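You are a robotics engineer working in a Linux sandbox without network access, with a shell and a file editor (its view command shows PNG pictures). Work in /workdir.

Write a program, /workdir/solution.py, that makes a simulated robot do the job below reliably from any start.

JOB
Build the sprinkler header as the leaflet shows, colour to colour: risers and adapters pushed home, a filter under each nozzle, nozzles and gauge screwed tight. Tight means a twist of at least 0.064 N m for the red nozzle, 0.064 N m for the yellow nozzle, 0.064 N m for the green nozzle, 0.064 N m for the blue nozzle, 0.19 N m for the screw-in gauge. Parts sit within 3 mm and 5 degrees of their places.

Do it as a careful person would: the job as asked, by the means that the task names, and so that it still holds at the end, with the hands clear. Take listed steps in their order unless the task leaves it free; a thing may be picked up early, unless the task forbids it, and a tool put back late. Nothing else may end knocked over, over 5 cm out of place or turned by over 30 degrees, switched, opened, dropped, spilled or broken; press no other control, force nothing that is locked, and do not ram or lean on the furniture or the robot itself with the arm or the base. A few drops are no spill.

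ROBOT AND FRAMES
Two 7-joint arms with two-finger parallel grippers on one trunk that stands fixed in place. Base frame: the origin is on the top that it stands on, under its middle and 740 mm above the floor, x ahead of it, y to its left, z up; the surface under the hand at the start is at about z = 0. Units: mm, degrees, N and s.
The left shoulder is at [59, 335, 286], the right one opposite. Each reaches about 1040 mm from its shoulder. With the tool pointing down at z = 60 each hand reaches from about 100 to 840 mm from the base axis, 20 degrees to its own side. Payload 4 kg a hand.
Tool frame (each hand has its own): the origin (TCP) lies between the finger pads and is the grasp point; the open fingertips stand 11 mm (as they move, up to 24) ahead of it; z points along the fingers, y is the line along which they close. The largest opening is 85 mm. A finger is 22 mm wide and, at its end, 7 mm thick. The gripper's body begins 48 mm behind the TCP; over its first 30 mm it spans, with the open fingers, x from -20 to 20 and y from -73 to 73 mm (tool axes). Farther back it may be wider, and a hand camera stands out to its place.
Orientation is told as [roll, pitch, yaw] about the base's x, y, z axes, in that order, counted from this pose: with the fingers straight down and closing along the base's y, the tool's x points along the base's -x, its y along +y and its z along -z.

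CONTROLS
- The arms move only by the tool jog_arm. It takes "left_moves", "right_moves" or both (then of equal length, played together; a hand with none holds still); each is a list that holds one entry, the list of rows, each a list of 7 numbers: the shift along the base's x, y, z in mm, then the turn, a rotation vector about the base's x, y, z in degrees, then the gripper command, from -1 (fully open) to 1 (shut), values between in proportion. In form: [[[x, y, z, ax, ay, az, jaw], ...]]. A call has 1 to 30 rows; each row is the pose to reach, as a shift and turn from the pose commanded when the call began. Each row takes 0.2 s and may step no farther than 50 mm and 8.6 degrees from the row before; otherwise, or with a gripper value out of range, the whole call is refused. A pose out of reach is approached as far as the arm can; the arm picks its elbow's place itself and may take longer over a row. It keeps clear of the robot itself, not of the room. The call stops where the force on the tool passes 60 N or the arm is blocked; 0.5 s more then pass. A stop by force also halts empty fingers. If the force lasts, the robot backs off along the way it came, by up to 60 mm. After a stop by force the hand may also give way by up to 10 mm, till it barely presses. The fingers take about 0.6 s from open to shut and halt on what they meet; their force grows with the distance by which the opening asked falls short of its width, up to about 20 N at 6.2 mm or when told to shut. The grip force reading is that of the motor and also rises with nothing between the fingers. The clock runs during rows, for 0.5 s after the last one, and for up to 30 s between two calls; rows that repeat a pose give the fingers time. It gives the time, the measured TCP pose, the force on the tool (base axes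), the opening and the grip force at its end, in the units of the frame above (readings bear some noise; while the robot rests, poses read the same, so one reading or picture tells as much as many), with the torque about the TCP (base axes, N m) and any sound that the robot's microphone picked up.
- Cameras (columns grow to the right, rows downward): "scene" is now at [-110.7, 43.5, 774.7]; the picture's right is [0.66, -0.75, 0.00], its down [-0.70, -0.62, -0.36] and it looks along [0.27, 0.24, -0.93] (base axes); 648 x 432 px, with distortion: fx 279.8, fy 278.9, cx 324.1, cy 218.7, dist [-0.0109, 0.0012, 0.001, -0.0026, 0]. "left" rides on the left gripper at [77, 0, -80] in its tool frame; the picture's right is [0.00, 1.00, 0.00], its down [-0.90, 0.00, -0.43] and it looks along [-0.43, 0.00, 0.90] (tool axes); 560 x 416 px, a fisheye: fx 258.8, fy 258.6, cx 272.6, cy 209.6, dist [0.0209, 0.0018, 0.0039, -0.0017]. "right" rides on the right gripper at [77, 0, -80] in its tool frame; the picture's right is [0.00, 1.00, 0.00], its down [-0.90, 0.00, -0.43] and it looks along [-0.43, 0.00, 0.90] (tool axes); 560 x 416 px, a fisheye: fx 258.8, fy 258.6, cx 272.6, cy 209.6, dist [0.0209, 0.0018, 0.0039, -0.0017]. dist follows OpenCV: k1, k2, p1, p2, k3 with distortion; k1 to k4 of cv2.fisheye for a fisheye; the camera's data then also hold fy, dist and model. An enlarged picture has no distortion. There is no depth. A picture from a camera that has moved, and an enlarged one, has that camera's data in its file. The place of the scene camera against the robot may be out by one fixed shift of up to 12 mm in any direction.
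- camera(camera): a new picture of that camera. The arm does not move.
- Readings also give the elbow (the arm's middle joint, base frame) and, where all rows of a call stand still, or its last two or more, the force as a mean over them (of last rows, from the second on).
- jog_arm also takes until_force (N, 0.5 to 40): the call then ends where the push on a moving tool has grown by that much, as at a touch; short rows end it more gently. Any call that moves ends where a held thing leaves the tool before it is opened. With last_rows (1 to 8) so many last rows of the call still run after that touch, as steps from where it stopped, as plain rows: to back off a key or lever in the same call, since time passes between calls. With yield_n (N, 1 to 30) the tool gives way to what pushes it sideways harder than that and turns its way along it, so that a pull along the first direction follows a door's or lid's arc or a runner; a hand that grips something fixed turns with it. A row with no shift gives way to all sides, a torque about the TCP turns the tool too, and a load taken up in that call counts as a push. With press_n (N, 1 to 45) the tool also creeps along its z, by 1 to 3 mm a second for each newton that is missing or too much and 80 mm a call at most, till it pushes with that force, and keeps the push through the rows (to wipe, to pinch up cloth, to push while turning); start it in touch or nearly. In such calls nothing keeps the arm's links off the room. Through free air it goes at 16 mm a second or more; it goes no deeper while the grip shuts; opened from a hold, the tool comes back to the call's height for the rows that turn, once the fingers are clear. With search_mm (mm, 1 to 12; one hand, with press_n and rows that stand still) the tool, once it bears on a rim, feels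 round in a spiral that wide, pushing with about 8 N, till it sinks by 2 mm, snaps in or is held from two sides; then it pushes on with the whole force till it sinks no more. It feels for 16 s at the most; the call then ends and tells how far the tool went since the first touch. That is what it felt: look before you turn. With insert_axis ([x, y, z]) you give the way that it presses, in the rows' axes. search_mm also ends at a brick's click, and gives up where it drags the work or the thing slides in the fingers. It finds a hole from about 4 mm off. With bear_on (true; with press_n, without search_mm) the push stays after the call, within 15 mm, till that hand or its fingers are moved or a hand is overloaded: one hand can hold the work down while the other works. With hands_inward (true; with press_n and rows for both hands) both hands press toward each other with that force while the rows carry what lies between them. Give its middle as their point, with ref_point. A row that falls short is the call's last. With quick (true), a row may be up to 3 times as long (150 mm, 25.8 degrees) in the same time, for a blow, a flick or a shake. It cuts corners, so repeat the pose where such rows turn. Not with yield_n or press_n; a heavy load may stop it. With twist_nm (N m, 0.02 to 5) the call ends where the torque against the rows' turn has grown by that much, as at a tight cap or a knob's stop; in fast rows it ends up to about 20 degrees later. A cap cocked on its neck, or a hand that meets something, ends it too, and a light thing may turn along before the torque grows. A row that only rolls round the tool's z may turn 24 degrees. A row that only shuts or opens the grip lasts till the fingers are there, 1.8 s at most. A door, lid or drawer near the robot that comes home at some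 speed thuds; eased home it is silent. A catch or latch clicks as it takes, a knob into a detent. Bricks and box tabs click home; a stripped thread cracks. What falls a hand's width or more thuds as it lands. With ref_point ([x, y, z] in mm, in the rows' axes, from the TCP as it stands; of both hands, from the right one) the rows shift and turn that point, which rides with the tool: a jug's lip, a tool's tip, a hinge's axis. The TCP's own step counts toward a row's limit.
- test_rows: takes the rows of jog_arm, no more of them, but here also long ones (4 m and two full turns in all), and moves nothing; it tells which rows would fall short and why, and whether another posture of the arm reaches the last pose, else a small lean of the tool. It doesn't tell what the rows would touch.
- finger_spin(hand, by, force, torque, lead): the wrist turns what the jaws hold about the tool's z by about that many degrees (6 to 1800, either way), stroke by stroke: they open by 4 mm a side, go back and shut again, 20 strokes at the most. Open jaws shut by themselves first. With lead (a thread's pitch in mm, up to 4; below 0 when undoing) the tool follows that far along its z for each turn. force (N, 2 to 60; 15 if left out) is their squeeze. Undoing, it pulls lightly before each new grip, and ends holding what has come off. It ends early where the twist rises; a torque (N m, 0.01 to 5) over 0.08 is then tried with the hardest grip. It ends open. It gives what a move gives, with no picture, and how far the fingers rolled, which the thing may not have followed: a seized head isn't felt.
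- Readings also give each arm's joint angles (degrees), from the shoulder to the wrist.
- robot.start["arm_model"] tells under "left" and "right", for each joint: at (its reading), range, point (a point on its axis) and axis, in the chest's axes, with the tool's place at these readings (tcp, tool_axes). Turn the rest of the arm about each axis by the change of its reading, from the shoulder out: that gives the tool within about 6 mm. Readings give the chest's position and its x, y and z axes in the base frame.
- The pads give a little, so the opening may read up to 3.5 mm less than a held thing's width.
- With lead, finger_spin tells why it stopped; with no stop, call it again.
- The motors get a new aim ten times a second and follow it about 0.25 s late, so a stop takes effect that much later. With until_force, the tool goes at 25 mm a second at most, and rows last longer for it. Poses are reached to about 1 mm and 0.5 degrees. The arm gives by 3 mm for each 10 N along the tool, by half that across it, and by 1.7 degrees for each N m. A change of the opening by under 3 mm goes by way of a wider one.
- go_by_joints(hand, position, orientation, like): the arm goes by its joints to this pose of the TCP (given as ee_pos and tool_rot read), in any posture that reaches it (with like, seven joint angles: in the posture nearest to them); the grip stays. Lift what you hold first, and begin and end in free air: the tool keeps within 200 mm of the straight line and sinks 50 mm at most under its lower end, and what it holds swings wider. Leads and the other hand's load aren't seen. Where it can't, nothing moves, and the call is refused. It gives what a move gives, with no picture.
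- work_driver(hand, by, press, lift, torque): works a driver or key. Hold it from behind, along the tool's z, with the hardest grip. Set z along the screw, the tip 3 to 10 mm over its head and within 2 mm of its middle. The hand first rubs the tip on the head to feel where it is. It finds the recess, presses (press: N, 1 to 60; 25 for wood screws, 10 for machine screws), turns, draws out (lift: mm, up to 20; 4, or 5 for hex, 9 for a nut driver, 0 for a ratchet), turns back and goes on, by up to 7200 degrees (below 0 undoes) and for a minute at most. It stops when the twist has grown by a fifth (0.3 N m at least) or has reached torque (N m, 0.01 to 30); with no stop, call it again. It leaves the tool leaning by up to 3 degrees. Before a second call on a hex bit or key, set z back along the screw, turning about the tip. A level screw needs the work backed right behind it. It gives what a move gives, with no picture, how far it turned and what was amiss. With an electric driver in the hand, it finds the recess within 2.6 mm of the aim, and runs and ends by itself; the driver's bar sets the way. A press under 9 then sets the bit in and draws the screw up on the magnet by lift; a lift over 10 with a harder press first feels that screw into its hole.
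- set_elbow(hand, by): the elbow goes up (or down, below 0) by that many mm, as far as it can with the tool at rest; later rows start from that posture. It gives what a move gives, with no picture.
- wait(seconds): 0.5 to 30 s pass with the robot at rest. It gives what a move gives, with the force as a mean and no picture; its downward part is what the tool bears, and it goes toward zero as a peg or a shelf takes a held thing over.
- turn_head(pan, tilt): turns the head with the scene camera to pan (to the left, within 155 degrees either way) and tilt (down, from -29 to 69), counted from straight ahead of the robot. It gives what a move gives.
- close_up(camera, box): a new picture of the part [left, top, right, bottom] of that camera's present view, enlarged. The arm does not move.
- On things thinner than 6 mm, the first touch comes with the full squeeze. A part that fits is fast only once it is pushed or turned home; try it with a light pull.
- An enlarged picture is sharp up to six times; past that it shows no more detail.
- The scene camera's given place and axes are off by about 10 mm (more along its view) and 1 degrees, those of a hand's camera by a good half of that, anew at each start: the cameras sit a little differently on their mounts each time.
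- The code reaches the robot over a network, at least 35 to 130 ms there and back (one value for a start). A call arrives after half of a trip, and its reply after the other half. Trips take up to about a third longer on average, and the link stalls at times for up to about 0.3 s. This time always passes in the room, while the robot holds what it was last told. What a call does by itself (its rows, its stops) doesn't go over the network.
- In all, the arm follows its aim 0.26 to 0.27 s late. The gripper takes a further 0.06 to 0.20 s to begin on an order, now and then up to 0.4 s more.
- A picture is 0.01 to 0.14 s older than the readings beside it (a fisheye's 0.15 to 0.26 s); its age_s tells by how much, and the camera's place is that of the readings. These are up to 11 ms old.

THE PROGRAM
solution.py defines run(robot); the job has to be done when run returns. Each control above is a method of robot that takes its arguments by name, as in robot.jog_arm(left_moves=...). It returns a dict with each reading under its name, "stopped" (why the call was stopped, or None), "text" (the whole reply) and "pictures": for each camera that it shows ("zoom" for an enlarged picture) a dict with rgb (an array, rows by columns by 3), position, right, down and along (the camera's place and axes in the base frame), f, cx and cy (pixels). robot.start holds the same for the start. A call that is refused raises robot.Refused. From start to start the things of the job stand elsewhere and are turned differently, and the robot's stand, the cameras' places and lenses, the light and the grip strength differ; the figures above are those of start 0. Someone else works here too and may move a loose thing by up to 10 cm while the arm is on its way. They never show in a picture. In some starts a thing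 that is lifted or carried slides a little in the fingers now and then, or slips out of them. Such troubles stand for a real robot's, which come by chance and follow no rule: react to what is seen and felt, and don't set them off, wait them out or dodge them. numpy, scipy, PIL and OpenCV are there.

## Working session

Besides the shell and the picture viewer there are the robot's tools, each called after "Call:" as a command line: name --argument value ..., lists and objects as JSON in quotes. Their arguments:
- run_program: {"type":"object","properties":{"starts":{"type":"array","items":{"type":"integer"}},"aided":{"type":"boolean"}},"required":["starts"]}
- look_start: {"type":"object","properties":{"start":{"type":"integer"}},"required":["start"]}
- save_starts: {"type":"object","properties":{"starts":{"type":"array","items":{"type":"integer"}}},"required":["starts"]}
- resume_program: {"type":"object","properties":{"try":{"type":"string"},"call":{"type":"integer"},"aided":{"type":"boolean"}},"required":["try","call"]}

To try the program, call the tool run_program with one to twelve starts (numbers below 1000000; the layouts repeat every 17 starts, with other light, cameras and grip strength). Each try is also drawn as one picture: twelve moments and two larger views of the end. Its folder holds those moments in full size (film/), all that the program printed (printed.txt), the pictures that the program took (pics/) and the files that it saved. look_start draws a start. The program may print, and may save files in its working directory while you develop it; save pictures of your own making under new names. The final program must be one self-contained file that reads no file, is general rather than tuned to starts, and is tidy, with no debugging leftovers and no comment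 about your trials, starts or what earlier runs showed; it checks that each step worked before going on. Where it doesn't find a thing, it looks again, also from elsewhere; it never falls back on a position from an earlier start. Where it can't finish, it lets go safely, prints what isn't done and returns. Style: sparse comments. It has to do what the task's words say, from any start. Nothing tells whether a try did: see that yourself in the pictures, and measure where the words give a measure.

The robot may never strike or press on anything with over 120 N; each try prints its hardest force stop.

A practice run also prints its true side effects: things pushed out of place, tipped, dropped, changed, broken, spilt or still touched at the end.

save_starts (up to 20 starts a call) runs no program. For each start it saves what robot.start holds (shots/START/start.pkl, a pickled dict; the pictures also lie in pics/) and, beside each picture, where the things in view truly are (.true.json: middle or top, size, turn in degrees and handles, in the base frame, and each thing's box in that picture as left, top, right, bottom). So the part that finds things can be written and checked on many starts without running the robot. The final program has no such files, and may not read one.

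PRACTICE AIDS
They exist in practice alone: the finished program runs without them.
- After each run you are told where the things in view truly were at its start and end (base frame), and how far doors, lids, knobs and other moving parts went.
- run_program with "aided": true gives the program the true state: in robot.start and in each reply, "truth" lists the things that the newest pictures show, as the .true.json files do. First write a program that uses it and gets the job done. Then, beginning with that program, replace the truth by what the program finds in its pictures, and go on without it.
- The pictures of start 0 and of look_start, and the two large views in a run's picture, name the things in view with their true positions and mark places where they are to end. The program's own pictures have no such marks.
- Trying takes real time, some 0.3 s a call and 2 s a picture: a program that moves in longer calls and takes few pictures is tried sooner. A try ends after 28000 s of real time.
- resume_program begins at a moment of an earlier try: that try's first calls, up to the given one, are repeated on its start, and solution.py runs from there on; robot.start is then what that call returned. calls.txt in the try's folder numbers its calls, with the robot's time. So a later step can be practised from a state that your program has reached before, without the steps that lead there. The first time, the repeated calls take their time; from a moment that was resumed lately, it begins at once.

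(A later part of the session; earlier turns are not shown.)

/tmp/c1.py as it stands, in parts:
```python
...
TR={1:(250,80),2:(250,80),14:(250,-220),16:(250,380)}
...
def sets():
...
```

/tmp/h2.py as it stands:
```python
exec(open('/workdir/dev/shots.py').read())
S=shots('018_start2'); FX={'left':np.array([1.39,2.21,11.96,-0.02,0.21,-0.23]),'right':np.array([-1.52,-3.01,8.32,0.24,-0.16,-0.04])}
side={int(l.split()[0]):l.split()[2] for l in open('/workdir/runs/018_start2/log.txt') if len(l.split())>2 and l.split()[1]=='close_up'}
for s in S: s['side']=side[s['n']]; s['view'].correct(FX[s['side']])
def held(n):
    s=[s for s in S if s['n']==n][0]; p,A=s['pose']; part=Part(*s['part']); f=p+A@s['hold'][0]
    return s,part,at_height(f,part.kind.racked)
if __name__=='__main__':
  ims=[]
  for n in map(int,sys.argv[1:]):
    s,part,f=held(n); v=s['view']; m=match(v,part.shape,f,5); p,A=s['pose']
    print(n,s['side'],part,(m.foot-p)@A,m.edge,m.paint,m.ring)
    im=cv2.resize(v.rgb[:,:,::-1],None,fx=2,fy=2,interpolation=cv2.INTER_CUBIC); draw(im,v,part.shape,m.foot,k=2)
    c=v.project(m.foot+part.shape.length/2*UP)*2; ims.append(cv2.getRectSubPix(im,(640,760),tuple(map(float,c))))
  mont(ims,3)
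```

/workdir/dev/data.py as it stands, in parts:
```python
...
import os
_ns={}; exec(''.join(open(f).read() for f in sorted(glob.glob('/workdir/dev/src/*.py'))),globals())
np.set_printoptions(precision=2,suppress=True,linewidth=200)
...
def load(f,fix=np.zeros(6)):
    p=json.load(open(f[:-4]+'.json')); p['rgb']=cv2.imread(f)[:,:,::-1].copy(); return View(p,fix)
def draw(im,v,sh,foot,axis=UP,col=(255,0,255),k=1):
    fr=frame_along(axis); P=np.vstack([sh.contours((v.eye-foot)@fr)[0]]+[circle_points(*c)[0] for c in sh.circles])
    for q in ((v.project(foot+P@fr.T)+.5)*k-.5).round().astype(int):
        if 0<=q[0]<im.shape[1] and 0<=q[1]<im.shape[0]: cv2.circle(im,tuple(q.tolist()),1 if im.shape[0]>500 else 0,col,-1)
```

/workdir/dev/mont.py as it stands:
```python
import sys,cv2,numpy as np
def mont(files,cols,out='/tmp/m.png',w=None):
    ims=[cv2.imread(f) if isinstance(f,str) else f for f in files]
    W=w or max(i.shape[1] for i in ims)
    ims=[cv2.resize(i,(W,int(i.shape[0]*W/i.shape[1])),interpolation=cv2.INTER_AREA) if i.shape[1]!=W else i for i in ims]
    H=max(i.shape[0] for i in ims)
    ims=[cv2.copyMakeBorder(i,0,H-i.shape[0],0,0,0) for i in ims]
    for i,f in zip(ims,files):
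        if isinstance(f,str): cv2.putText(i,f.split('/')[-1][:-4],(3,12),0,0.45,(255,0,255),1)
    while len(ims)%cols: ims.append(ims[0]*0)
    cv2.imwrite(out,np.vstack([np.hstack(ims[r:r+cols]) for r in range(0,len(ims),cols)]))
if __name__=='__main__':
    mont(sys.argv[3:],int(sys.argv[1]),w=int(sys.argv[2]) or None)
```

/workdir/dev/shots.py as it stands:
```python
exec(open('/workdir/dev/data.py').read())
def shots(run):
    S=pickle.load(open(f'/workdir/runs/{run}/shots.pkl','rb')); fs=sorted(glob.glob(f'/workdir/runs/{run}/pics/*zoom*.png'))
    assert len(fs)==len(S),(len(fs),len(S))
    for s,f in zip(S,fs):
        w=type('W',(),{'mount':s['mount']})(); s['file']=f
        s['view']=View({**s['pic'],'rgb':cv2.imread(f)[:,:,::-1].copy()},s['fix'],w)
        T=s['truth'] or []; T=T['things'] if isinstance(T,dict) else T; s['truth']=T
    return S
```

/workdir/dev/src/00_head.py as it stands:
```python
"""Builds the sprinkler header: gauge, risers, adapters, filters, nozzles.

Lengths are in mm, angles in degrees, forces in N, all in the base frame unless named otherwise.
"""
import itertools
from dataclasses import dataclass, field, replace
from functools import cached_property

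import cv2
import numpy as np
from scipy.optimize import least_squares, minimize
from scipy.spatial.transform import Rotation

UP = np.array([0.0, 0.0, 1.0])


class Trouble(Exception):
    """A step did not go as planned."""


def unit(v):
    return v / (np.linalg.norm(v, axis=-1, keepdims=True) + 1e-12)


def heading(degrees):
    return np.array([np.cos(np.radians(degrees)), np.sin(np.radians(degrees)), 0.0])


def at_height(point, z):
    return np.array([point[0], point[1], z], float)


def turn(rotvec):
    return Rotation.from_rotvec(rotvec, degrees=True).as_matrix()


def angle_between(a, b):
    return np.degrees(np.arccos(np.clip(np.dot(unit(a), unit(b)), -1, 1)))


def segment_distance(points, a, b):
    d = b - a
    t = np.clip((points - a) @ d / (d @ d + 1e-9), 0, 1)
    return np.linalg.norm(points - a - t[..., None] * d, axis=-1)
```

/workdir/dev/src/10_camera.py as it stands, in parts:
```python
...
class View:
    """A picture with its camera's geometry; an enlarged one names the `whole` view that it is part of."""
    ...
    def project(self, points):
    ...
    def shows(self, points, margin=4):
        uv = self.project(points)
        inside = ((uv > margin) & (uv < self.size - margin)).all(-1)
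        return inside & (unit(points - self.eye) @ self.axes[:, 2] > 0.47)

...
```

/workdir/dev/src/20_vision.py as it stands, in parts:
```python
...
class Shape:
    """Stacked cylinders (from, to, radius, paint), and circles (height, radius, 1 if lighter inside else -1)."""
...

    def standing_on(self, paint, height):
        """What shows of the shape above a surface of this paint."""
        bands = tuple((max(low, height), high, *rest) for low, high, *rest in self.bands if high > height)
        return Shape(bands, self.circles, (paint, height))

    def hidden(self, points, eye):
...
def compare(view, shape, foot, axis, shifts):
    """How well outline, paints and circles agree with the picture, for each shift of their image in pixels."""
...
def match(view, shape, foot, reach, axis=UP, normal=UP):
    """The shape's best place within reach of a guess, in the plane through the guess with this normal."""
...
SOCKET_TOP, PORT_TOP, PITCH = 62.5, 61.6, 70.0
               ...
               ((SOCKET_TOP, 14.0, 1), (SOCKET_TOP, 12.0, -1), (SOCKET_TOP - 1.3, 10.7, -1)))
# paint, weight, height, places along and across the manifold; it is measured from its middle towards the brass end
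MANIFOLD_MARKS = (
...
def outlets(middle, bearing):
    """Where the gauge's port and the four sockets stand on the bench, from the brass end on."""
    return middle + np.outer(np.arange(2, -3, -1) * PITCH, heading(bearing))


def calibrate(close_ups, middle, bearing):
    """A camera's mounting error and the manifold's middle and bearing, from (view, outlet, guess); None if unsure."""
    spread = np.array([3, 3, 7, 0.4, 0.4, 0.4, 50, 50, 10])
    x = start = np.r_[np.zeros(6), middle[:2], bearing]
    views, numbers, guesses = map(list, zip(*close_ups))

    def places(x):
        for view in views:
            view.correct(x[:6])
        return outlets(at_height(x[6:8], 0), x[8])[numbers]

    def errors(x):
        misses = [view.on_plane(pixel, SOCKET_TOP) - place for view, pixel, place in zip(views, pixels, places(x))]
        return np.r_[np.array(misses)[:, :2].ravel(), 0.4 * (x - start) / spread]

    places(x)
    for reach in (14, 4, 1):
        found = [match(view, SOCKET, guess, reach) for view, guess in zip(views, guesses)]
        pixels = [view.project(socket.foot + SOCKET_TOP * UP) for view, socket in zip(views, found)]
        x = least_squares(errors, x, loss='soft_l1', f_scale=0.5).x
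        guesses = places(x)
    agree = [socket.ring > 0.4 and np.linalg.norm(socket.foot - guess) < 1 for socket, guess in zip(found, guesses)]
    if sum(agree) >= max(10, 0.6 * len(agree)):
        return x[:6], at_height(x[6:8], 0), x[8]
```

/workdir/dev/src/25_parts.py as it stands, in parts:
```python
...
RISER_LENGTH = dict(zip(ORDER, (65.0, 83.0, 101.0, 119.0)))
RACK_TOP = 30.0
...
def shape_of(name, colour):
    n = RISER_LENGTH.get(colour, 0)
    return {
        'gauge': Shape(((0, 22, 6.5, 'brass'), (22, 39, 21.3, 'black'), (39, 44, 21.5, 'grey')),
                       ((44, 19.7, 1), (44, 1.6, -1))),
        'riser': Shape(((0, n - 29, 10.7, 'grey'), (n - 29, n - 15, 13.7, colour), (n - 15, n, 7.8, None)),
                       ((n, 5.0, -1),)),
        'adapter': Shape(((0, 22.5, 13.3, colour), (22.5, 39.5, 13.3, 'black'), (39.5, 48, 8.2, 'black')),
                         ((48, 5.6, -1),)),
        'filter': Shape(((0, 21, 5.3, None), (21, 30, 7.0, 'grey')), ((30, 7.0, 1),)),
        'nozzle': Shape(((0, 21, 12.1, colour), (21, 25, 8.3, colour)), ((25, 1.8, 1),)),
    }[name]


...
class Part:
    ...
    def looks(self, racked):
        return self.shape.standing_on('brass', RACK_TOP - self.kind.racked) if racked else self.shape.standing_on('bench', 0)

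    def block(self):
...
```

View /tmp/m.png

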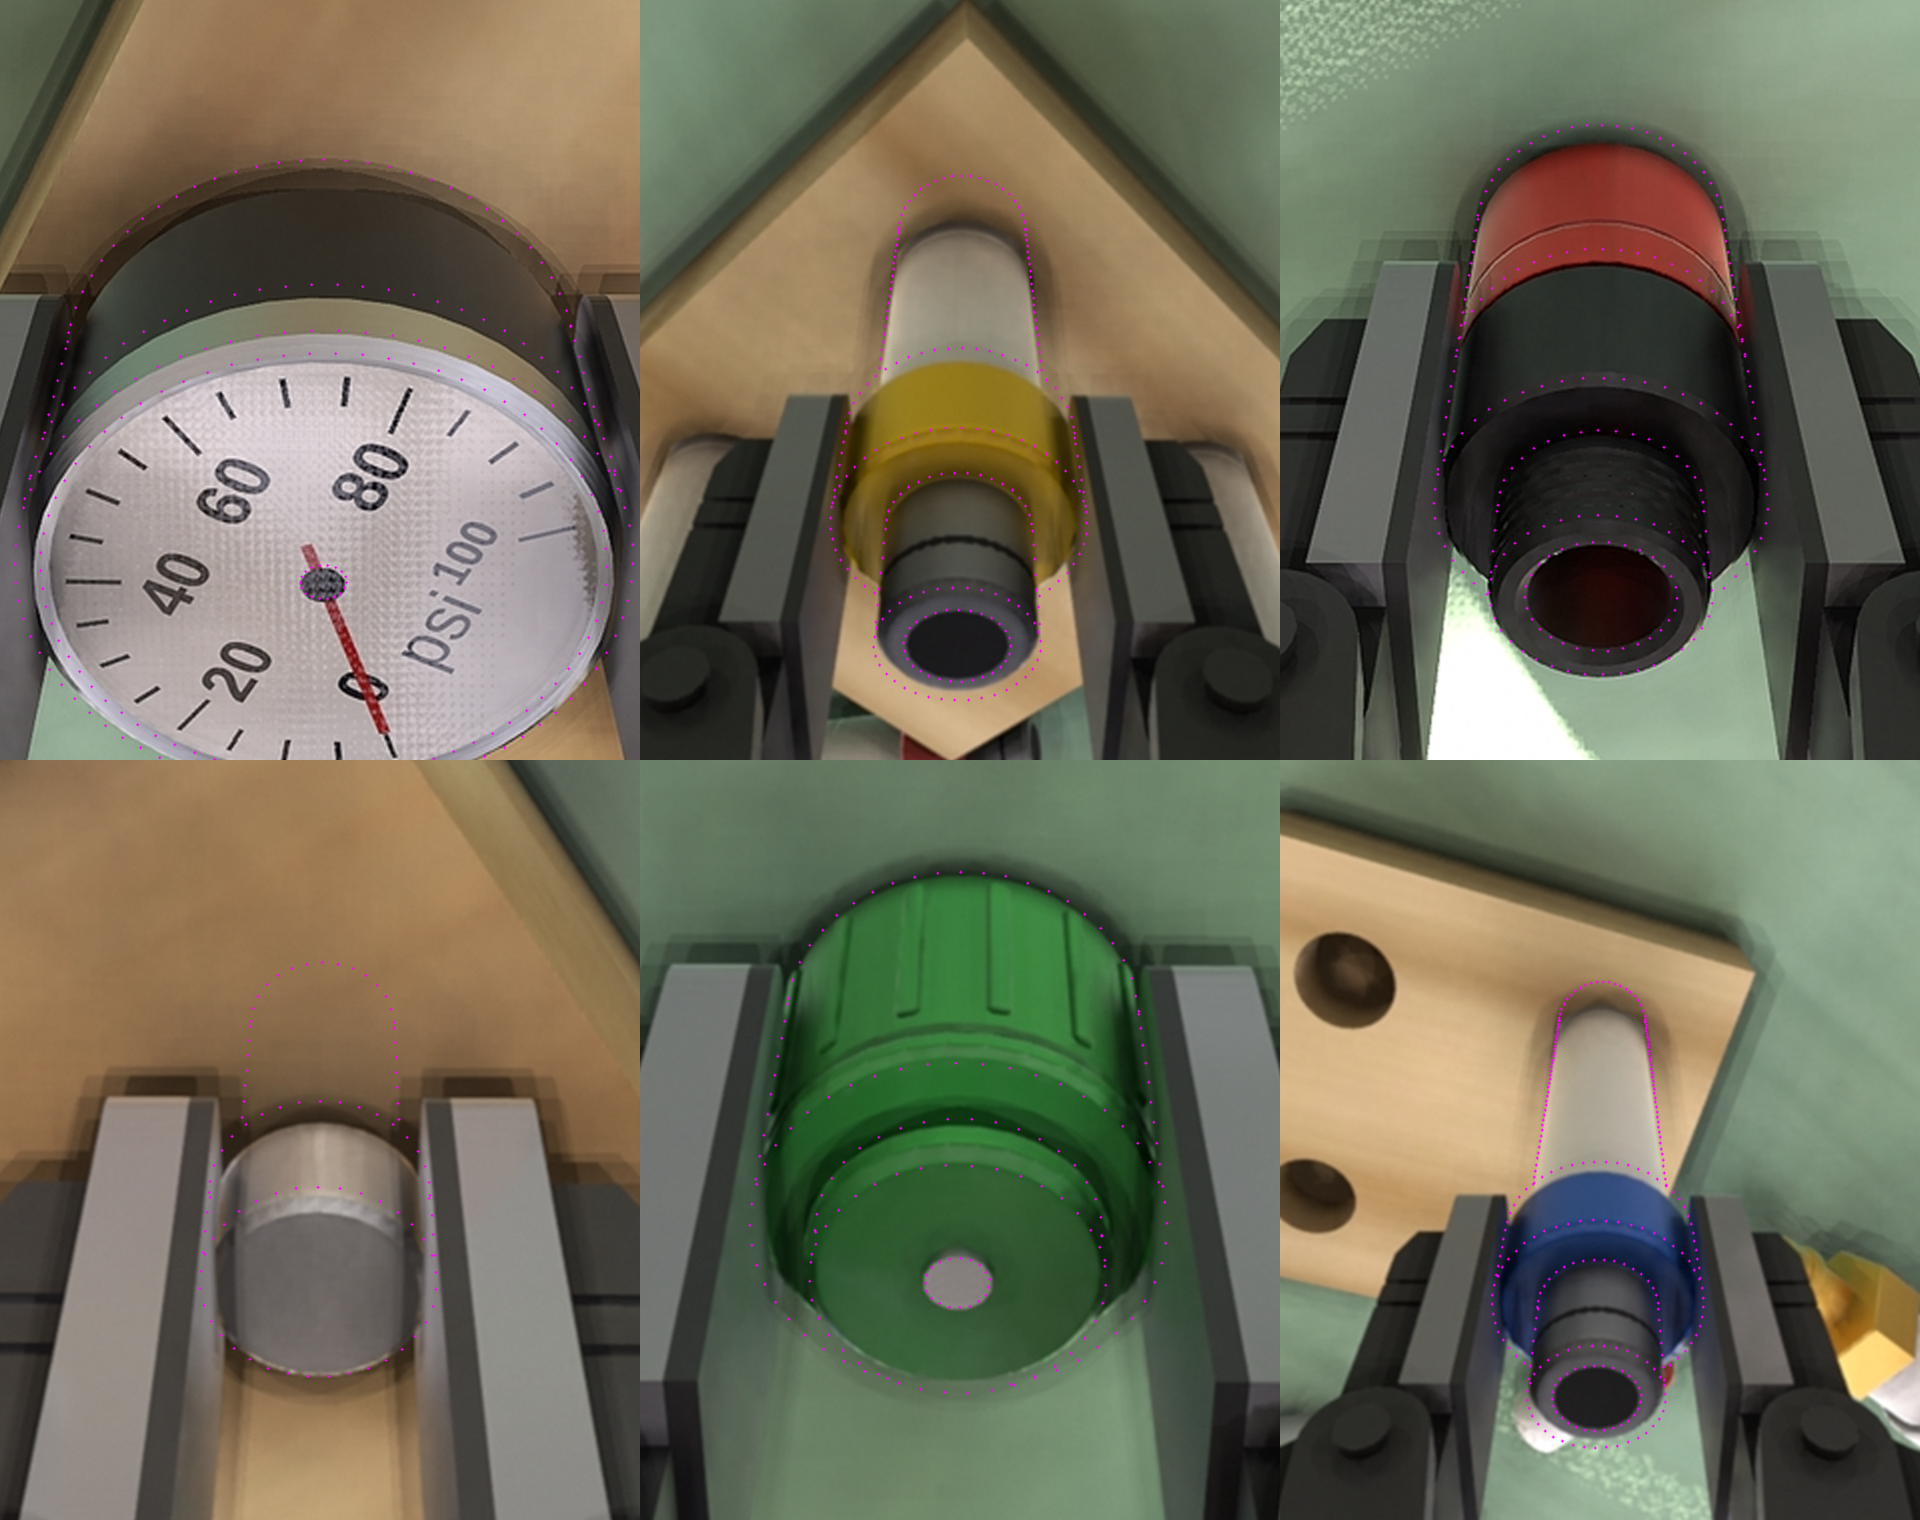

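```bash
cd /workdir && cat > /tmp/h3.py <<'E'
__name__='x'
exec(open('/tmp/h2.py').read())
def mk(name,colour,p):
    n=RISER_LENGTH.get(colour,0)
    if name=='gauge': return Shape(((0,22,6.5,'brass'),(p[0],p[1],p[2],'black'),(p[1],p[3],p[4],'grey'),(p[3],44,p[5],None)),((44,p[6],1),(44,1.6,-1)))
    if name=='riser': return Shape(((p[0],n-p[2],p[1],'grey'),(n-p[2],n-p[3],p[4],colour),(n-p[3],n-p[5],p[6],None),(n-p[5],n,p[7],None)),((n,p[8],-1),))
    if name=='adapter': return Shape(((p[0],p[1],p[2],colour),(p[1],p[3],p[2],'black'),(p[3],p[4],p[5],'black'),(p[4],48,p[6],None)),((48,p[7],-1),))
    if name=='filter': return Shape(((p[0],p[2],p[1],None),(p[2],p[3],p[4],'grey'),(p[3],30,p[5],None)),())
    if name=='nozzle': return Shape(((p[0],p[1],p[2],colour),(p[1],p[3],p[4],colour),(p[3],25,p[5],colour)),((25,p[6],1),))
P0=dict(gauge=[24,40.3,20.7,43.2,21.2,20.4,19.5],riser=[1,10.5,28,15.5,13,1.2,7.6,6.5,5],adapter=[0.8,23.5,12.8,39.3,47.5,8,7.5,5.6],filter=[1,4.6,22,29.3,6.5,5.8],nozzle=[0.5,19.5,11.8,24.2,9,8.2,1.8])
pick=dict(gauge=[64],riser=[84,104,125,144],adapter=[165,185,210,230],filter=[251,269,287,305],nozzle=[46,322,348,368,388])
name=sys.argv[1]; items=[]
for n in pick[name]:
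    s,part,f=held(n); p=np.array(P0[name],float); sh=mk(name,part.colour,p); m=match(s['view'],sh,f,5); P,A=s['pose']
    items.append([s['view'],part,m.foot,UP,part.kind.racked])
    k=S.index(s); s2=S[k+1]; P2,A2=s2['pose']
    if not(name=='riser' and n==84): items.append([s2['view'],part,P2+A2@((m.foot-P)@A),A2@(UP@A),0])
    s0=S[k-1]; items.append([s0['view'],part,m.foot,UP,part.kind.racked])
def shp(it,p):
    sh=mk(name,it[1].colour,p)
    return Shape(sh.standing_on('brass',30-it[4]).bands,sh.circles) if it[4] else sh
Z=np.zeros((1,2))
def score(p):
    t=0
    for it in items:
        sc=compare(it[0],shp(it,p),it[2],it[3],Z)[:,0]; t+=sc[0]+0.3*sc[2]
    return t/len(items)
for rnd in range(4):
    for it in items: it[2]=match(it[0],shp(it,p),it[2],3 if rnd==0 else 0.7,it[3]).foot
    for j in range(len(p)):
        vals=p[j]+np.linspace(-0.8,0.8,17)*(1 if rnd<2 else 0.4); sc=[]
        for x in vals: q=p.copy(); q[j]=x; sc.append(score(q))
        p[j]=vals[np.argmax(sc)]
    print(name,p,round(score(p),3),flush=True)
ims=[]
for it in items[-3:]:
    v=it[0]; im=cv2.resize(v.rgb[:,:,::-1],None,fx=2,fy=2,interpolation=cv2.INTER_CUBIC); draw(im,v,shp(it,p),it[2],it[3],k=2)
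    c=v.project(it[2]+it[1].shape.length/2*UP)*2; ims.append(cv2.getRectSubPix(im,(640,700),tuple(map(float,c))))
mont(ims,3,out=f'/tmp/fit_{name}.png')
E
export OMP_NUM_THREADS=1; (for k in gauge riser filter; do timeout 500 python3 /tmp/h3.py $k; done) > /tmp/o1 & (for k in adapter nozzle; do timeout 500 python3 /tmp/h3.py $k; done) > /tmp/o2; wait; cat /tmp/o1 /tmp/o2; python3 dev/mont.py 1 1500 /tmp/fit_{riser,filter,adapter}.png; cp /tmp/m.png /tmp/m1.png;  python3 dev/mont.py 1 1500 /tmp/fit_{gauge,nozzle}.png
```

```text
gauge [24.7 39.8 21.1 44.  21.2 21.2 19.3] 0.807
gauge [25.5 39.6 21.1 43.7 21.2 21.3 19.2] 0.901
gauge [25.74 39.6  21.1  43.7  21.2  21.22 19.16] 0.916
gauge [25.78 39.64 21.14 43.62 21.2  21.22 19.16] 0.919
riser [ 1.8 10.3 27.6 15.9 13.   0.7  7.6  6.4  4.8] 0.809
riser [ 2.6 10.4 27.5 15.9 13.   0.7  7.6  6.4  4.7] 0.814
riser [ 2.92 10.32 27.46 15.86 13.    0.7   7.56  6.36  4.74] 0.816
riser [ 3.24 10.4  27.54 15.86 13.    0.7   7.56  6.36  4.74] 0.817
filter [ 1.4  4.6 21.5 29.3  6.5  5.9] 0.418
filter [ 1.5  4.6 21.5 29.3  6.5  5.9] 0.443
filter [ 1.62  4.56 21.5  29.3   6.5   5.94] 0.446
filter [ 1.62  4.56 21.5  29.34  6.5   5.98] 0.46
adapter [ 1.6 23.3 12.6 39.6 48.3  8.   8.   5.4] 0.731
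adapter [ 2.4 23.1 12.6 39.8 48.   8.   8.   5.4] 0.79
adapter [ 2.6  23.1  12.6  39.76 48.    8.    8.    5.36] 0.791
adapter [ 2.64 23.14 12.6  39.76 48.    8.    8.    5.32] 0.789
nozzle [ 0.  19.8 11.7 23.4  9.2  7.6  1.9] 0.87
nozzle [-0.2 19.9 11.7 22.7  9.   8.   1.9] 0.898
nozzle [-0.16 19.82 11.7  22.82  8.96  8.    1.9 ] 0.901
nozzle [-0.12 19.82 11.7  22.78  8.96  8.    1.9 ] 0.902
```

View /tmp/m1.png

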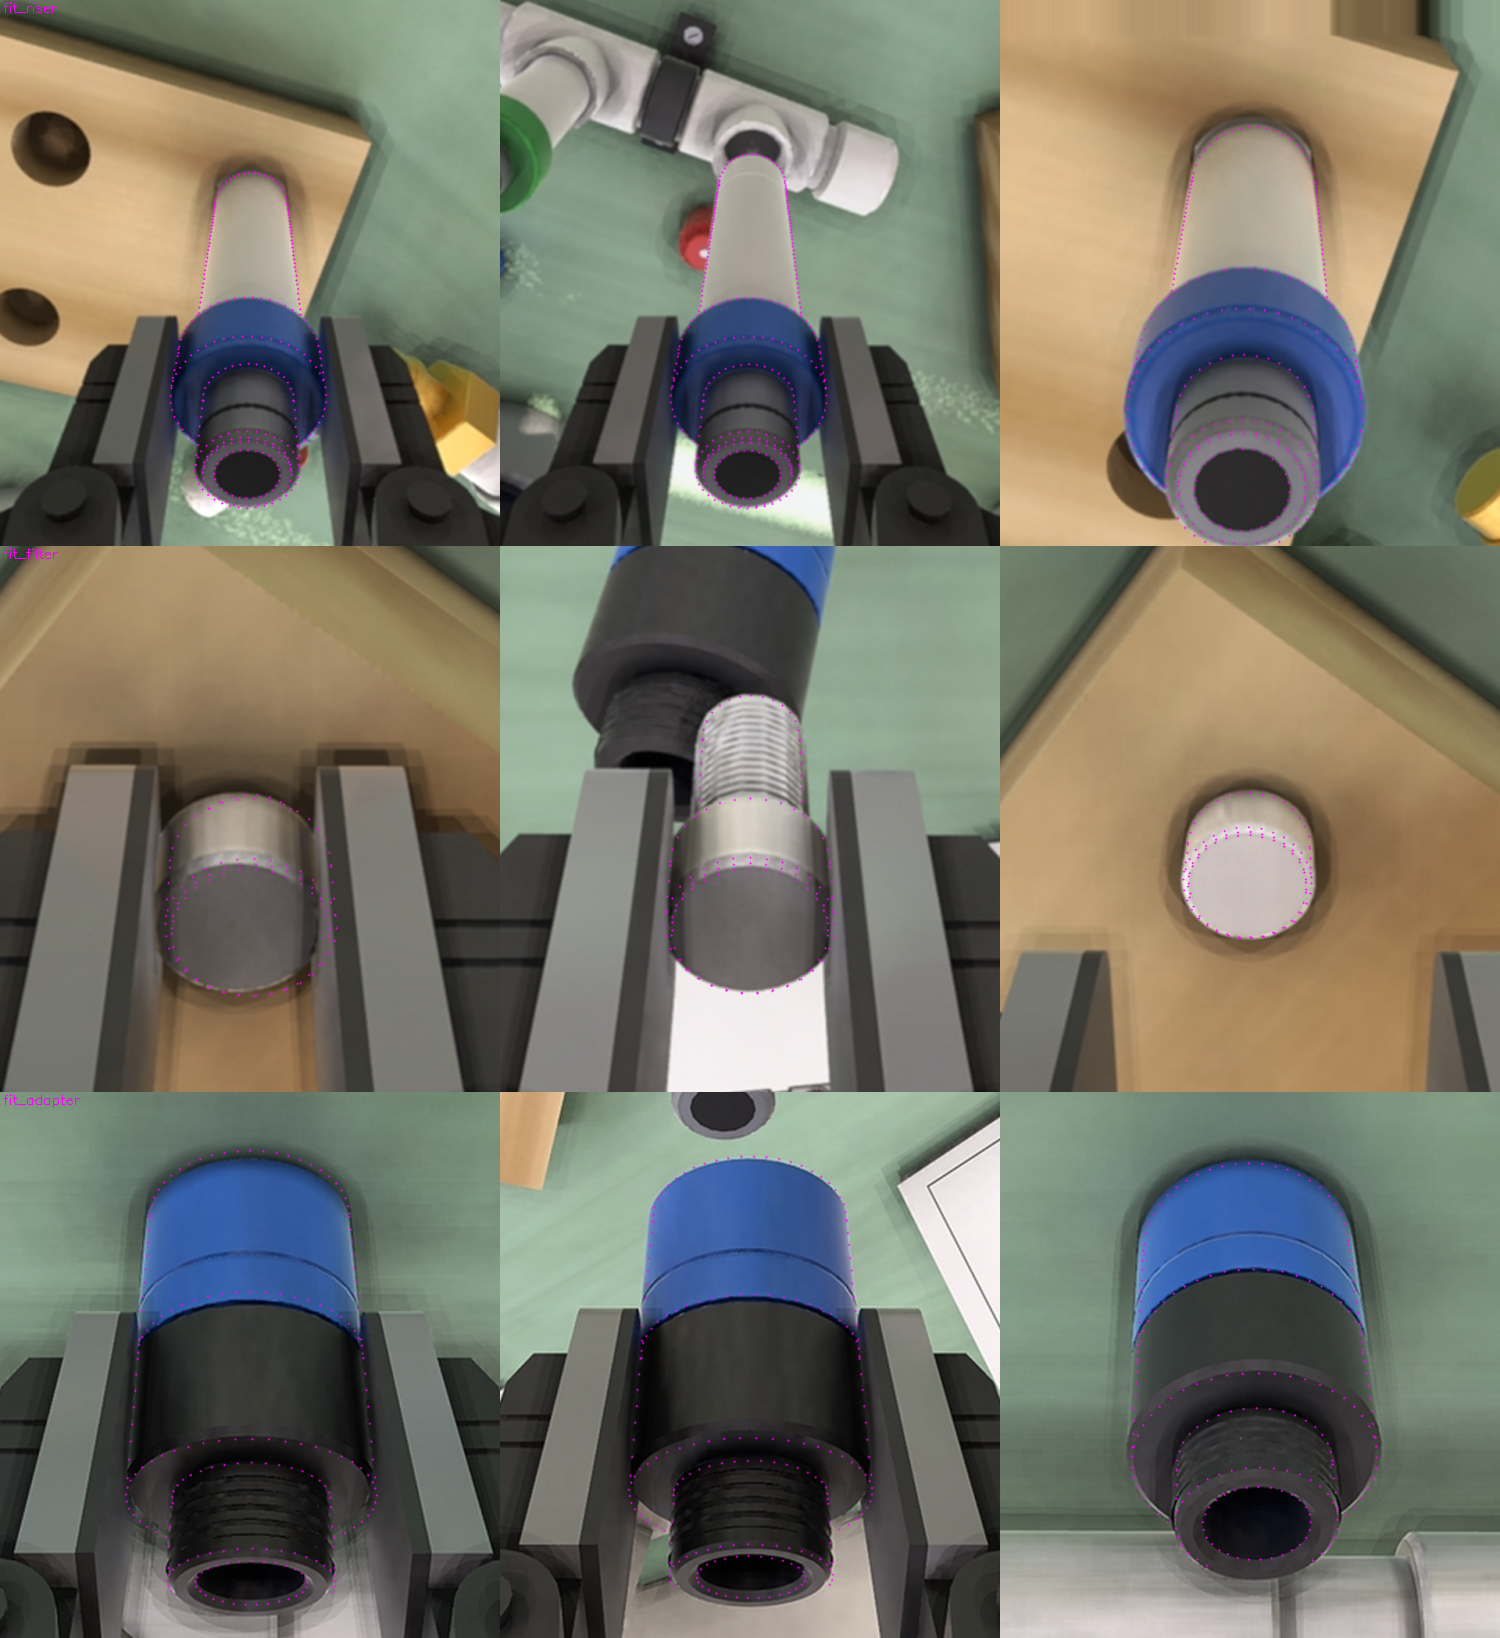

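View /tmp/m.png

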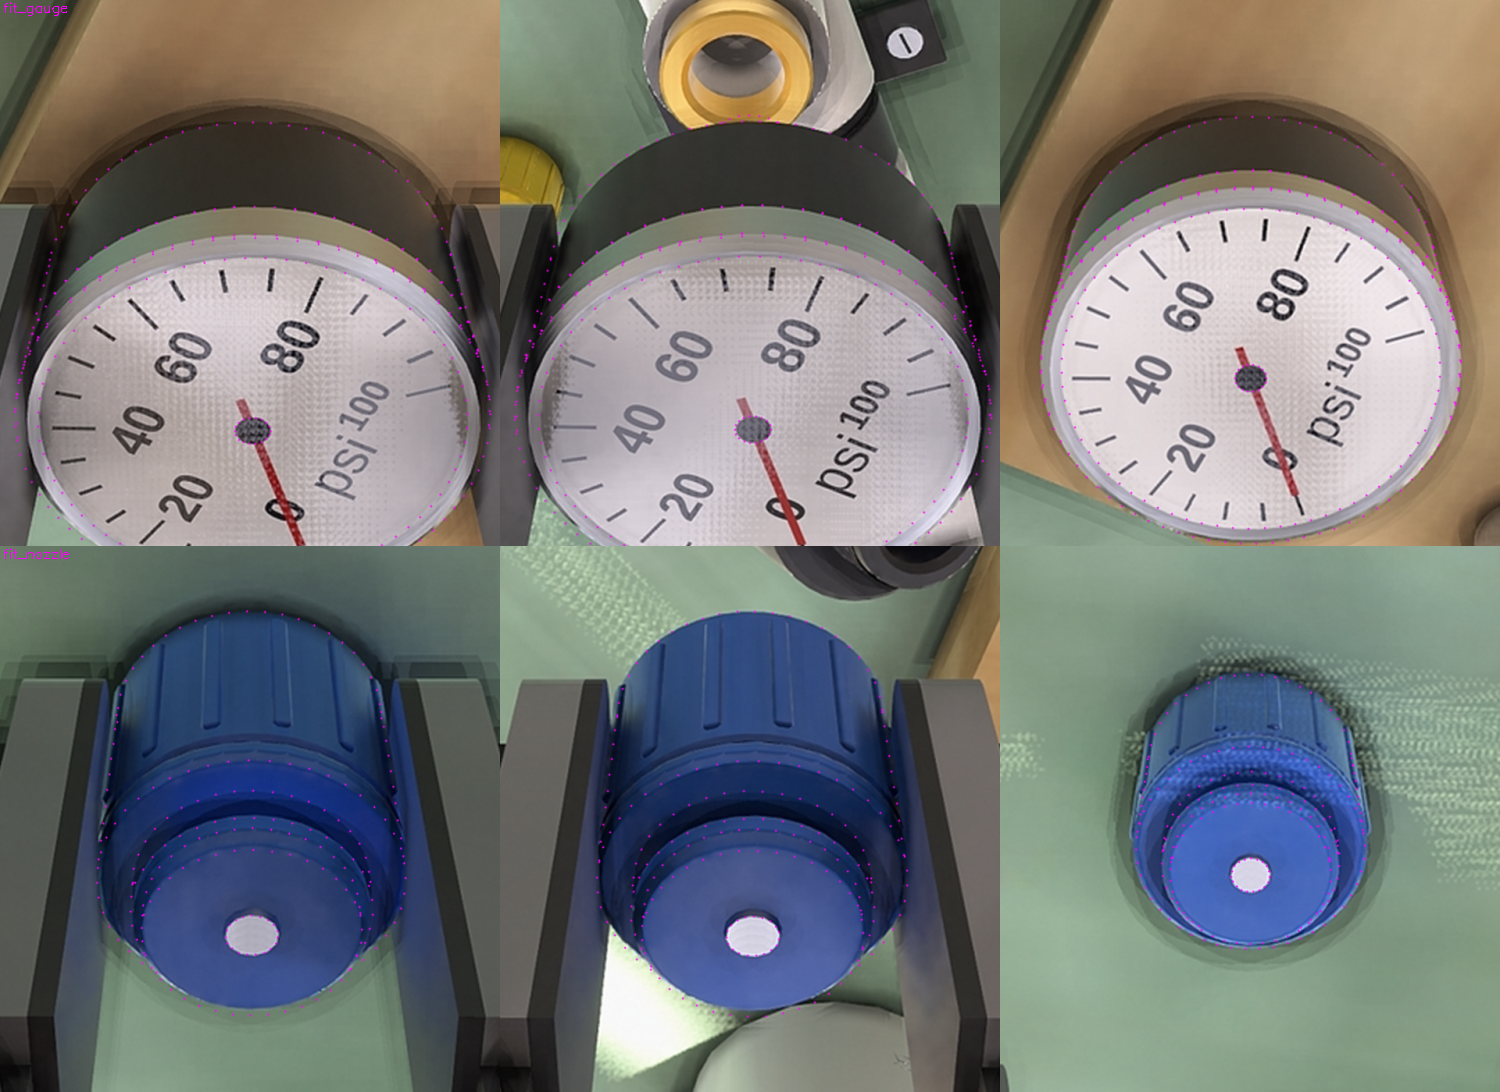

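```bash
cd /workdir && cp -r dev/src /tmp/src_v1
python3 - <<'E'
def sub(p,a,b):
    p='/workdir/dev/src/'+p; s=open(p).read(); assert s.count(a)==1,(p,a,s.count(a)); open(p,'w').write(s.replace(a,b))
sub('00_head.py','''def segment_distance(points, a, b):
    d = b - a
    t = np.clip((points - a) @ d / (d @ d + 1e-9), 0, 1)
    return np.linalg.norm(points - a - t[..., None] * d, axis=-1)


''','')
sub('00_head.py','least_squares, minimize','least_squares')
sub('20_vision.py','''    def standing_on(self, paint, height):
        """What shows of the shape above a surface of this paint."""
        bands = tuple((max(low, height), high, *rest) for low, high, *rest in self.bands if high > height)
        return Shape(bands, self.circles, (paint, height))
''','''    def above(self, height, paint=None):
        """What shows of the shape above this height, where there may be a surface of some paint."""
        bands = tuple((max(low, height), high, *rest) for low, high, *rest in self.bands if high > height)
        return Shape(bands, self.circles, (paint, height) if paint else ())
''')
sub('20_vision.py','''# paint, weight, height, places''','''PORT = Shape(((PORT_TOP - 5, PORT_TOP - 0.8, 11.2, 'brass'), (PORT_TOP - 0.8, PORT_TOP, 10.4, None), (PORT_TOP, PORT_TOP, 8.0, None)),
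             ((PORT_TOP - 1.1, 6.9, -1),))
# paint, weight, height, places''')
s=open('/workdir/dev/src/25_parts.py').read()
a=s.index("        'gauge': Shape"); b=s.index("    }[name]")
s=s[:a]+"""        'gauge': Shape(((0, 25.5, 6.5, 'brass'), (25.5, 39.7, 21, 'black'), (39.7, 43.5, 21.1, 'grey'), (43.5, 44, 19.2, 'grey')),
                       ((44, 19.2, 1), (44, 1.6, -1))),
        'riser': Shape(((2.5, n - 27.5, 10.4, 'grey'), (n - 27.5, n - 15.9, 13, colour), (n - 15.9, n - 1.1, 7.6, None),
                        (n - 1.1, n, 6.4, None)), ((n, 4.8, -1),)),
        'adapter': Shape(((2, 23.1, 12.8, colour), (23.1, 39.3, 12.8, 'black'), (39.3, 48, 8, 'black')), ((48, 5.4, -1),)),
        'filter': Shape(((1.5, 21.5, 4.6, None), (21.5, 29.3, 6.5, 'grey'), (29.3, 30, 5.9, 'grey'))),
        'nozzle': Shape(((0, 19.8, 11.7, colour), (19.8, 23.4, 9, colour), (23.4, 24.2, 8, colour), (24.2, 25, 1.9, None)),
                        ((25, 1.9, 1),)),
"""+s[b:]
open('/workdir/dev/src/25_parts.py','w').write(s)
sub('25_parts.py','''        return self.shape.standing_on('brass', RACK_TOP - self.kind.racked) if racked else self.shape.standing_on('bench', 0)
''','''        return self.shape.above(RACK_TOP - self.kind.racked, 'brass') if racked else self.shape.above(0, 'bench')

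    @property
    def crown(self):
        return self.shape.above(self.shape.length - self.kind.reach - 1)
''')
E
cat > /tmp/h4.py <<'E'
__name__='x'
exec(open('/tmp/h2.py').read())
# hover picks, held hover targets, after-release
ims=[]
col={'red':1,'yellow':2,'green':3,'blue':4}
O=outlets(np.array([250.,80,0]),90); fi=0
for k,s in enumerate(S):
    if not s['part']: continue
    part=Part(*s['part']); v=s['view']
    if s['caller']=='pick':
        m=match(v,part.looks(part.kind.racked),at_height(s['point'],part.kind.racked),12)
        T=[np.array(t['centre']) for t in s['truth'] if part.name in t['name'] and (not part.colour or part.colour in t['name'])]
        print('pick',part,min([(m.foot-t)[:2] for t in T],key=np.linalg.norm) if T else '','e%.2f p%.2f r%.2f s%.2f'%(m.edge,m.paint,m.ring,m.score))
    if s['caller']=='fit':
        m=match(v,part.crown,s['point']-part.shape.length*UP,7)
        print('      after',part,(m.foot-s['point'])[:2],'e%.2f p%.2f r%.2f s%.2f'%(m.edge,m.paint,m.ring,m.score))
s=[s for s in S if s['n']==68][0]; v=s['view']; m=match(v,PORT,O[0],5); print(m)
im=cv2.resize(v.rgb[:,:,::-1],None,fx=3,fy=3,interpolation=cv2.INTER_CUBIC); draw(im,v,PORT,m.foot,k=3); cv2.imwrite('/tmp/m.png',im[:700,500:1200])
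E
OMP_NUM_THREADS=1 python3 /tmp/h4.py
```

```text
pick yellow nozzle [ 1.15 -0.29] e0.65 p0.83 r0.85 s1.24
pick gauge  e0.75 p0.86 r0.77 s1.30
      after gauge [-0.04 -1.74] e0.73 p0.92 r0.78 s1.39
pick red riser [0.15 0.66] e0.53 p0.42 r0.86 s0.58
      after red riser [2.76 5.12] e-0.03 p0.03 r0.19 s0.00
pick yellow riser [0.37 0.5 ] e0.58 p0.58 r0.84 s0.83
      after yellow riser [ 0.59 -1.57] e0.53 p0.99 r0.86 s1.38
pick green riser [ 0.56 -0.48] e0.56 p0.72 r0.86 s1.02
      after green riser [-1.38 -4.61] e0.41 p0.87 r0.85 s1.10
pick blue riser [0.39 1.02] e0.59 p0.65 r0.84 s0.94
      after blue riser [ 0.78 -3.15] e0.49 p0.98 r0.85 s1.31
pick red adapter [ 1.91 -0.53] e0.62 p0.93 r0.74 s1.26
      after red adapter [4.33 0.76] e0.05 p0.12 r0.01 s0.01
pick yellow adapter [ 1.18 -1.6 ] e0.58 p1.00 r0.78 s1.36
      after yellow adapter [-1.02  2.01] e0.56 p0.78 r0.77 s1.05
pick green adapter [ 2.52 -0.71] e0.57 p0.97 r0.81 s1.34
pick green adapter [2.36 0.56] e0.58 p0.97 r0.81 s1.34
      after green adapter [ 0.88 -0.53] e0.55 p0.88 r0.82 s1.20
pick blue adapter [-2.59 -0.36] e0.64 p0.99 r0.82 s1.45
      after blue adapter [ 7.49 -4.63] e0.08 p0.77 r0.12 s0.15
pick filter [-0.68  0.38] e0.68 p1.02 r0.00 s1.39
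      after filter [-5.84 -5.5 ] e0.25 p0.34 r0.00 s0.17
pick filter [-1.01 -0.21] e0.69 p0.93 r0.00 s1.30
      after filter [5.96 1.41] e0.07 p0.82 r0.00 s0.11
pick filter [-1.12  0.5 ] e0.68 p0.62 r0.00 s0.85
      after filter [-3.15 -2.65] e0.55 p0.22 r0.00 s0.24
pick filter [-0.4   0.65] e0.68 p0.52 r0.00 s0.71
      after filter [-6.3  -6.16] e0.35 p0.43 r0.00 s0.30
pick red nozzle [-0.42  0.18] e0.64 p1.01 r0.82 s1.47
      after red nozzle [ 3.7  -9.37] e0.13 p0.03 r0.40 s0.02
pick yellow nozzle [5.51 1.78] e0.17 p0.73 r0.27 s0.32
pick yellow nozzle [-0.6   0.15] e0.67 p1.00 r0.72 s1.39
      after yellow nozzle [-0.56  1.41] e0.60 p1.02 r0.71 s1.33
pick green nozzle [ 0.51 -0.72] e0.62 p0.98 r0.85 s1.44
      after green nozzle [0.71 1.4 ] e0.57 p0.99 r0.81 s1.36
pick blue nozzle [0.89 0.52] e0.61 p1.00 r0.88 s1.50
      after blue nozzle [2.27 6.63] e0.09 p0.30 r0.34 s0.13
Match(foot=array([248.63, 219.72,  -0.  ]), axis=array([0., 0., 1.]), edge=np.float64(0.3979697429049215), paint=np.float64(0.7750850382992783), ring=np.float64(0.3303238832465786))
```

View /tmp/m.png

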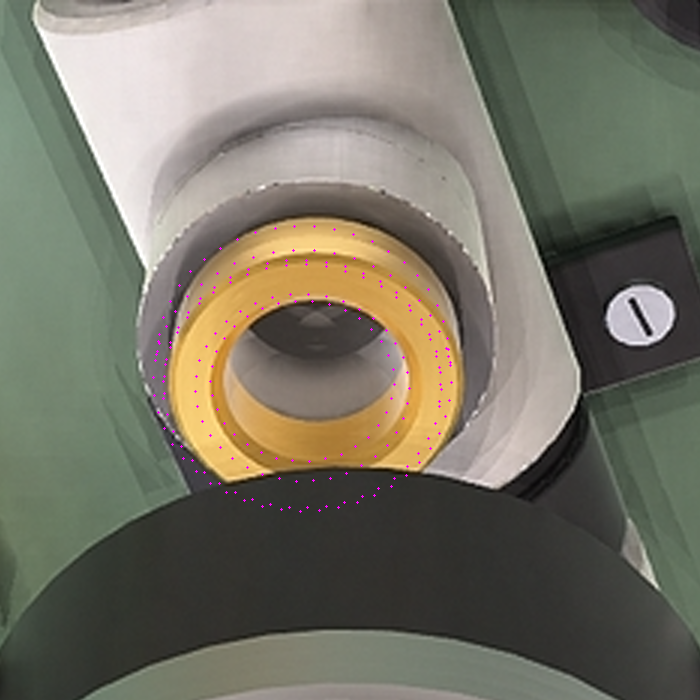

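```bash
cd /workdir && cat > /tmp/h5.py <<'E'
__name__='x'
exec(open('/tmp/h2.py').read())
for k,s in enumerate(S):
    if not s['part']: continue
    part=Part(*s['part']); v=s['view']
    if s['caller']=='pick':
        m=match(v,part.looks(part.kind.racked),at_height(s['point'],part.kind.racked),12)
        T=[t for t in s['truth'] if part.name in t['name'] and (not part.colour or part.colour in t['name'])]
        if not T: continue
        t=min(T,key=lambda t:np.linalg.norm((m.foot-t['centre'])[:2])); d=unit(at_height(v.eye-m.foot,0)); e=at_height(m.foot-t['centre'],0)
        print(s['side'],part,'toward cam %.1f across %.1f'%(e@d,np.cross(d,e)[2]),'angle %.0f'%angle_between(v.eye-m.foot-part.shape.length*UP,UP),t['centre'],t.get('size'),t.get('foot_top_z'),t.get('tilt'),t.get('yaw'))
E
OMP_NUM_THREADS=1 python3 /tmp/h5.py
```

```text
right yellow nozzle toward cam 1.1 across -0.3 angle 30 [291.0, 137.0, 13.0] [25.0, 25.0, 25.0] [0.0, 25.0] 0 -114.0
right red riser toward cam 0.7 across 0.1 angle 31 [211.0, 356.0, 43.0] [27.0, 27.0, 65.0] [10.0, 75.0] 0 -66.0
left yellow riser toward cam 0.6 across -0.2 angle 35 [241.0, 435.0, 52.0] [27.0, 27.0, 83.0] [10.0, 93.0] 0 -66.0
left green riser toward cam 0.1 across -0.7 angle 47 [186.0, 411.0, 61.0] [27.0, 27.0, 101.0] [10.0, 111.0] 0 -66.0
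left blue riser toward cam 0.9 across 0.6 angle 31 [266.0, 380.0, 70.0] [27.0, 27.0, 119.0] [10.0, 129.0] 0 -66.0
right red adapter toward cam 1.9 across 0.5 angle 34 [93.0, 205.0, 24.0] [27.0, 27.0, 48.0] [0.0, 48.0] 0 -94.0
right yellow adapter toward cam 2.0 across -0.2 angle 33 [147.0, 116.0, 24.0] [27.0, 27.0, 48.0] [0.0, 48.0] 0 -120.0
right green adapter toward cam 2.6 across -0.5 angle 36 [294.0, 235.0, 24.0] [27.0, 27.0, 48.0] [0.0, 48.0] 0 -93.0
right green adapter toward cam 2.4 across 0.1 angle 36 [294.0, 235.0, 24.0] [27.0, 27.0, 48.0] [0.0, 48.0] 0 -93.0
right blue adapter toward cam 2.6 across 0.2 angle 48 [205.0, 102.0, 24.0] [27.0, 27.0, 48.0] [0.0, 48.0] 0 -81.0
left filter toward cam 0.7 across -0.4 angle 32 [227.0, -215.0, 27.0] [14.0, 14.0, 30.0] [12.0, 42.0] 0 -57.0
left filter toward cam 1.0 across 0.2 angle 31 [252.0, -253.0, 27.0] [14.0, 14.0, 30.0] [12.0, 42.0] 0 -57.0
left filter toward cam 1.2 across 0.4 angle 31 [214.0, -278.0, 27.0] [14.0, 14.0, 30.0] [12.0, 42.0] 0 -57.0
left filter toward cam 0.6 across -0.4 angle 30 [188.0, -240.0, 27.0] [14.0, 14.0, 30.0] [12.0, 42.0] 0 -57.0
left red nozzle toward cam 0.1 across -0.4 angle 29 [189.0, -60.0, 13.0] [25.0, 25.0, 25.0] [0.0, 25.0] 0 -90.0
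right yellow nozzle toward cam -5.8 across 0.5 angle 26 [165.0, 177.0, 13.0] [25.0, 25.0, 25.0] [0.0, 25.0] 0 -48.0
right yellow nozzle toward cam 0.6 across -0.2 angle 31 [165.0, 177.0, 13.0] [25.0, 25.0, 25.0] [0.0, 25.0] 0 -48.0
left green nozzle toward cam 0.8 across 0.4 angle 26 [93.0, -72.0, 13.0] [25.0, 25.0, 25.0] [0.0, 25.0] 0 -65.0
right blue nozzle toward cam 1.0 across 0.4 angle 29 [134.0, 41.0, 13.0] [25.0, 25.0, 25.0] [0.0, 25.0] 0 -104.0
```

```bash
cd /workdir && cat > /tmp/h6.py <<'E'
__name__='x'
exec(open('/tmp/c1.py').read())
import re
rows={}
for s,a,g in sets():
    O=outlets(at_height(TR[s],0),90)
    cu=[(k['view'],np.argmin(np.linalg.norm((O-k['point'])[:,:2],axis=1)),at_height(k['point'],0)) for k in g]
    fix=calibrate(cu,at_height(TR[s],0),90)[0]
    mounts={tuple(k['mount'][0]) for k in g}
    things=[]
    for tag,c,*_ in LAY[s]:
        nm={'r':'riser','a':'adapter','n':'nozzle','s':'filter'}[tag[1]]; col={'r':'red','y':'yellow','g':'green','b':'blue','f':None}[tag[0]]
        things.append((Part(nm,col),np.array(c,float)))
    for f in glob.glob(f'/workdir/runs/019_start{s}/pics/*_{a}.png'):
        p=json.load(open(f[:-4]+'.json')); m=min(mounts,key=lambda m:np.linalg.norm(np.array(m)-p['position']))
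        if np.linalg.norm(np.array(m)-p['position'])>4: continue
        p['position']=m; p['rgb']=cv2.imread(f)[:,:,::-1].copy(); v=View(p,fix)
        for part,c in things:
            foot=at_height(c,part.kind.racked); top=foot+part.shape.length*UP; th=angle_between(v.eye-top,UP)
            if not v.shows(top,30) or th>50: continue
            mm=match(v,part.looks(part.kind.racked),foot,5)
            if mm.score<0.9*part.kind.sure+0.1: continue
            d=unit(at_height(v.eye-foot,0)); e=mm.foot-foot
            rows.setdefault(part.name,[]).append((np.tan(np.radians(th)),e@d,np.cross(d,e)[2]))
for k,r in rows.items():
    r=np.array(r); dz=np.median(r[:,1]/r[:,0]); fit=np.polyfit(r[:,0],r[:,1],1)
    print(k,len(r),'dz %.2f'%dz,'ls %.2f'%(r[:,0]@r[:,1]/(r[:,0]@r[:,0])),fit,'res %.2f across %.2f'%((r[:,1]-dz*r[:,0]).std(),r[:,2].std()))
E
OMP_NUM_THREADS=1 timeout 550 python3 /tmp/h6.py
```

```text
nozzle 135 dz 2.06 ls 2.15 [ 2.65 -0.31] res 0.70 across 0.63
adapter 104 dz 1.85 ls 1.74 [ 1.79 -0.04] res 0.74 across 0.54
filter 11 dz 3.43 ls 3.21 [0.63 2.81] res 0.77 across 0.63
```

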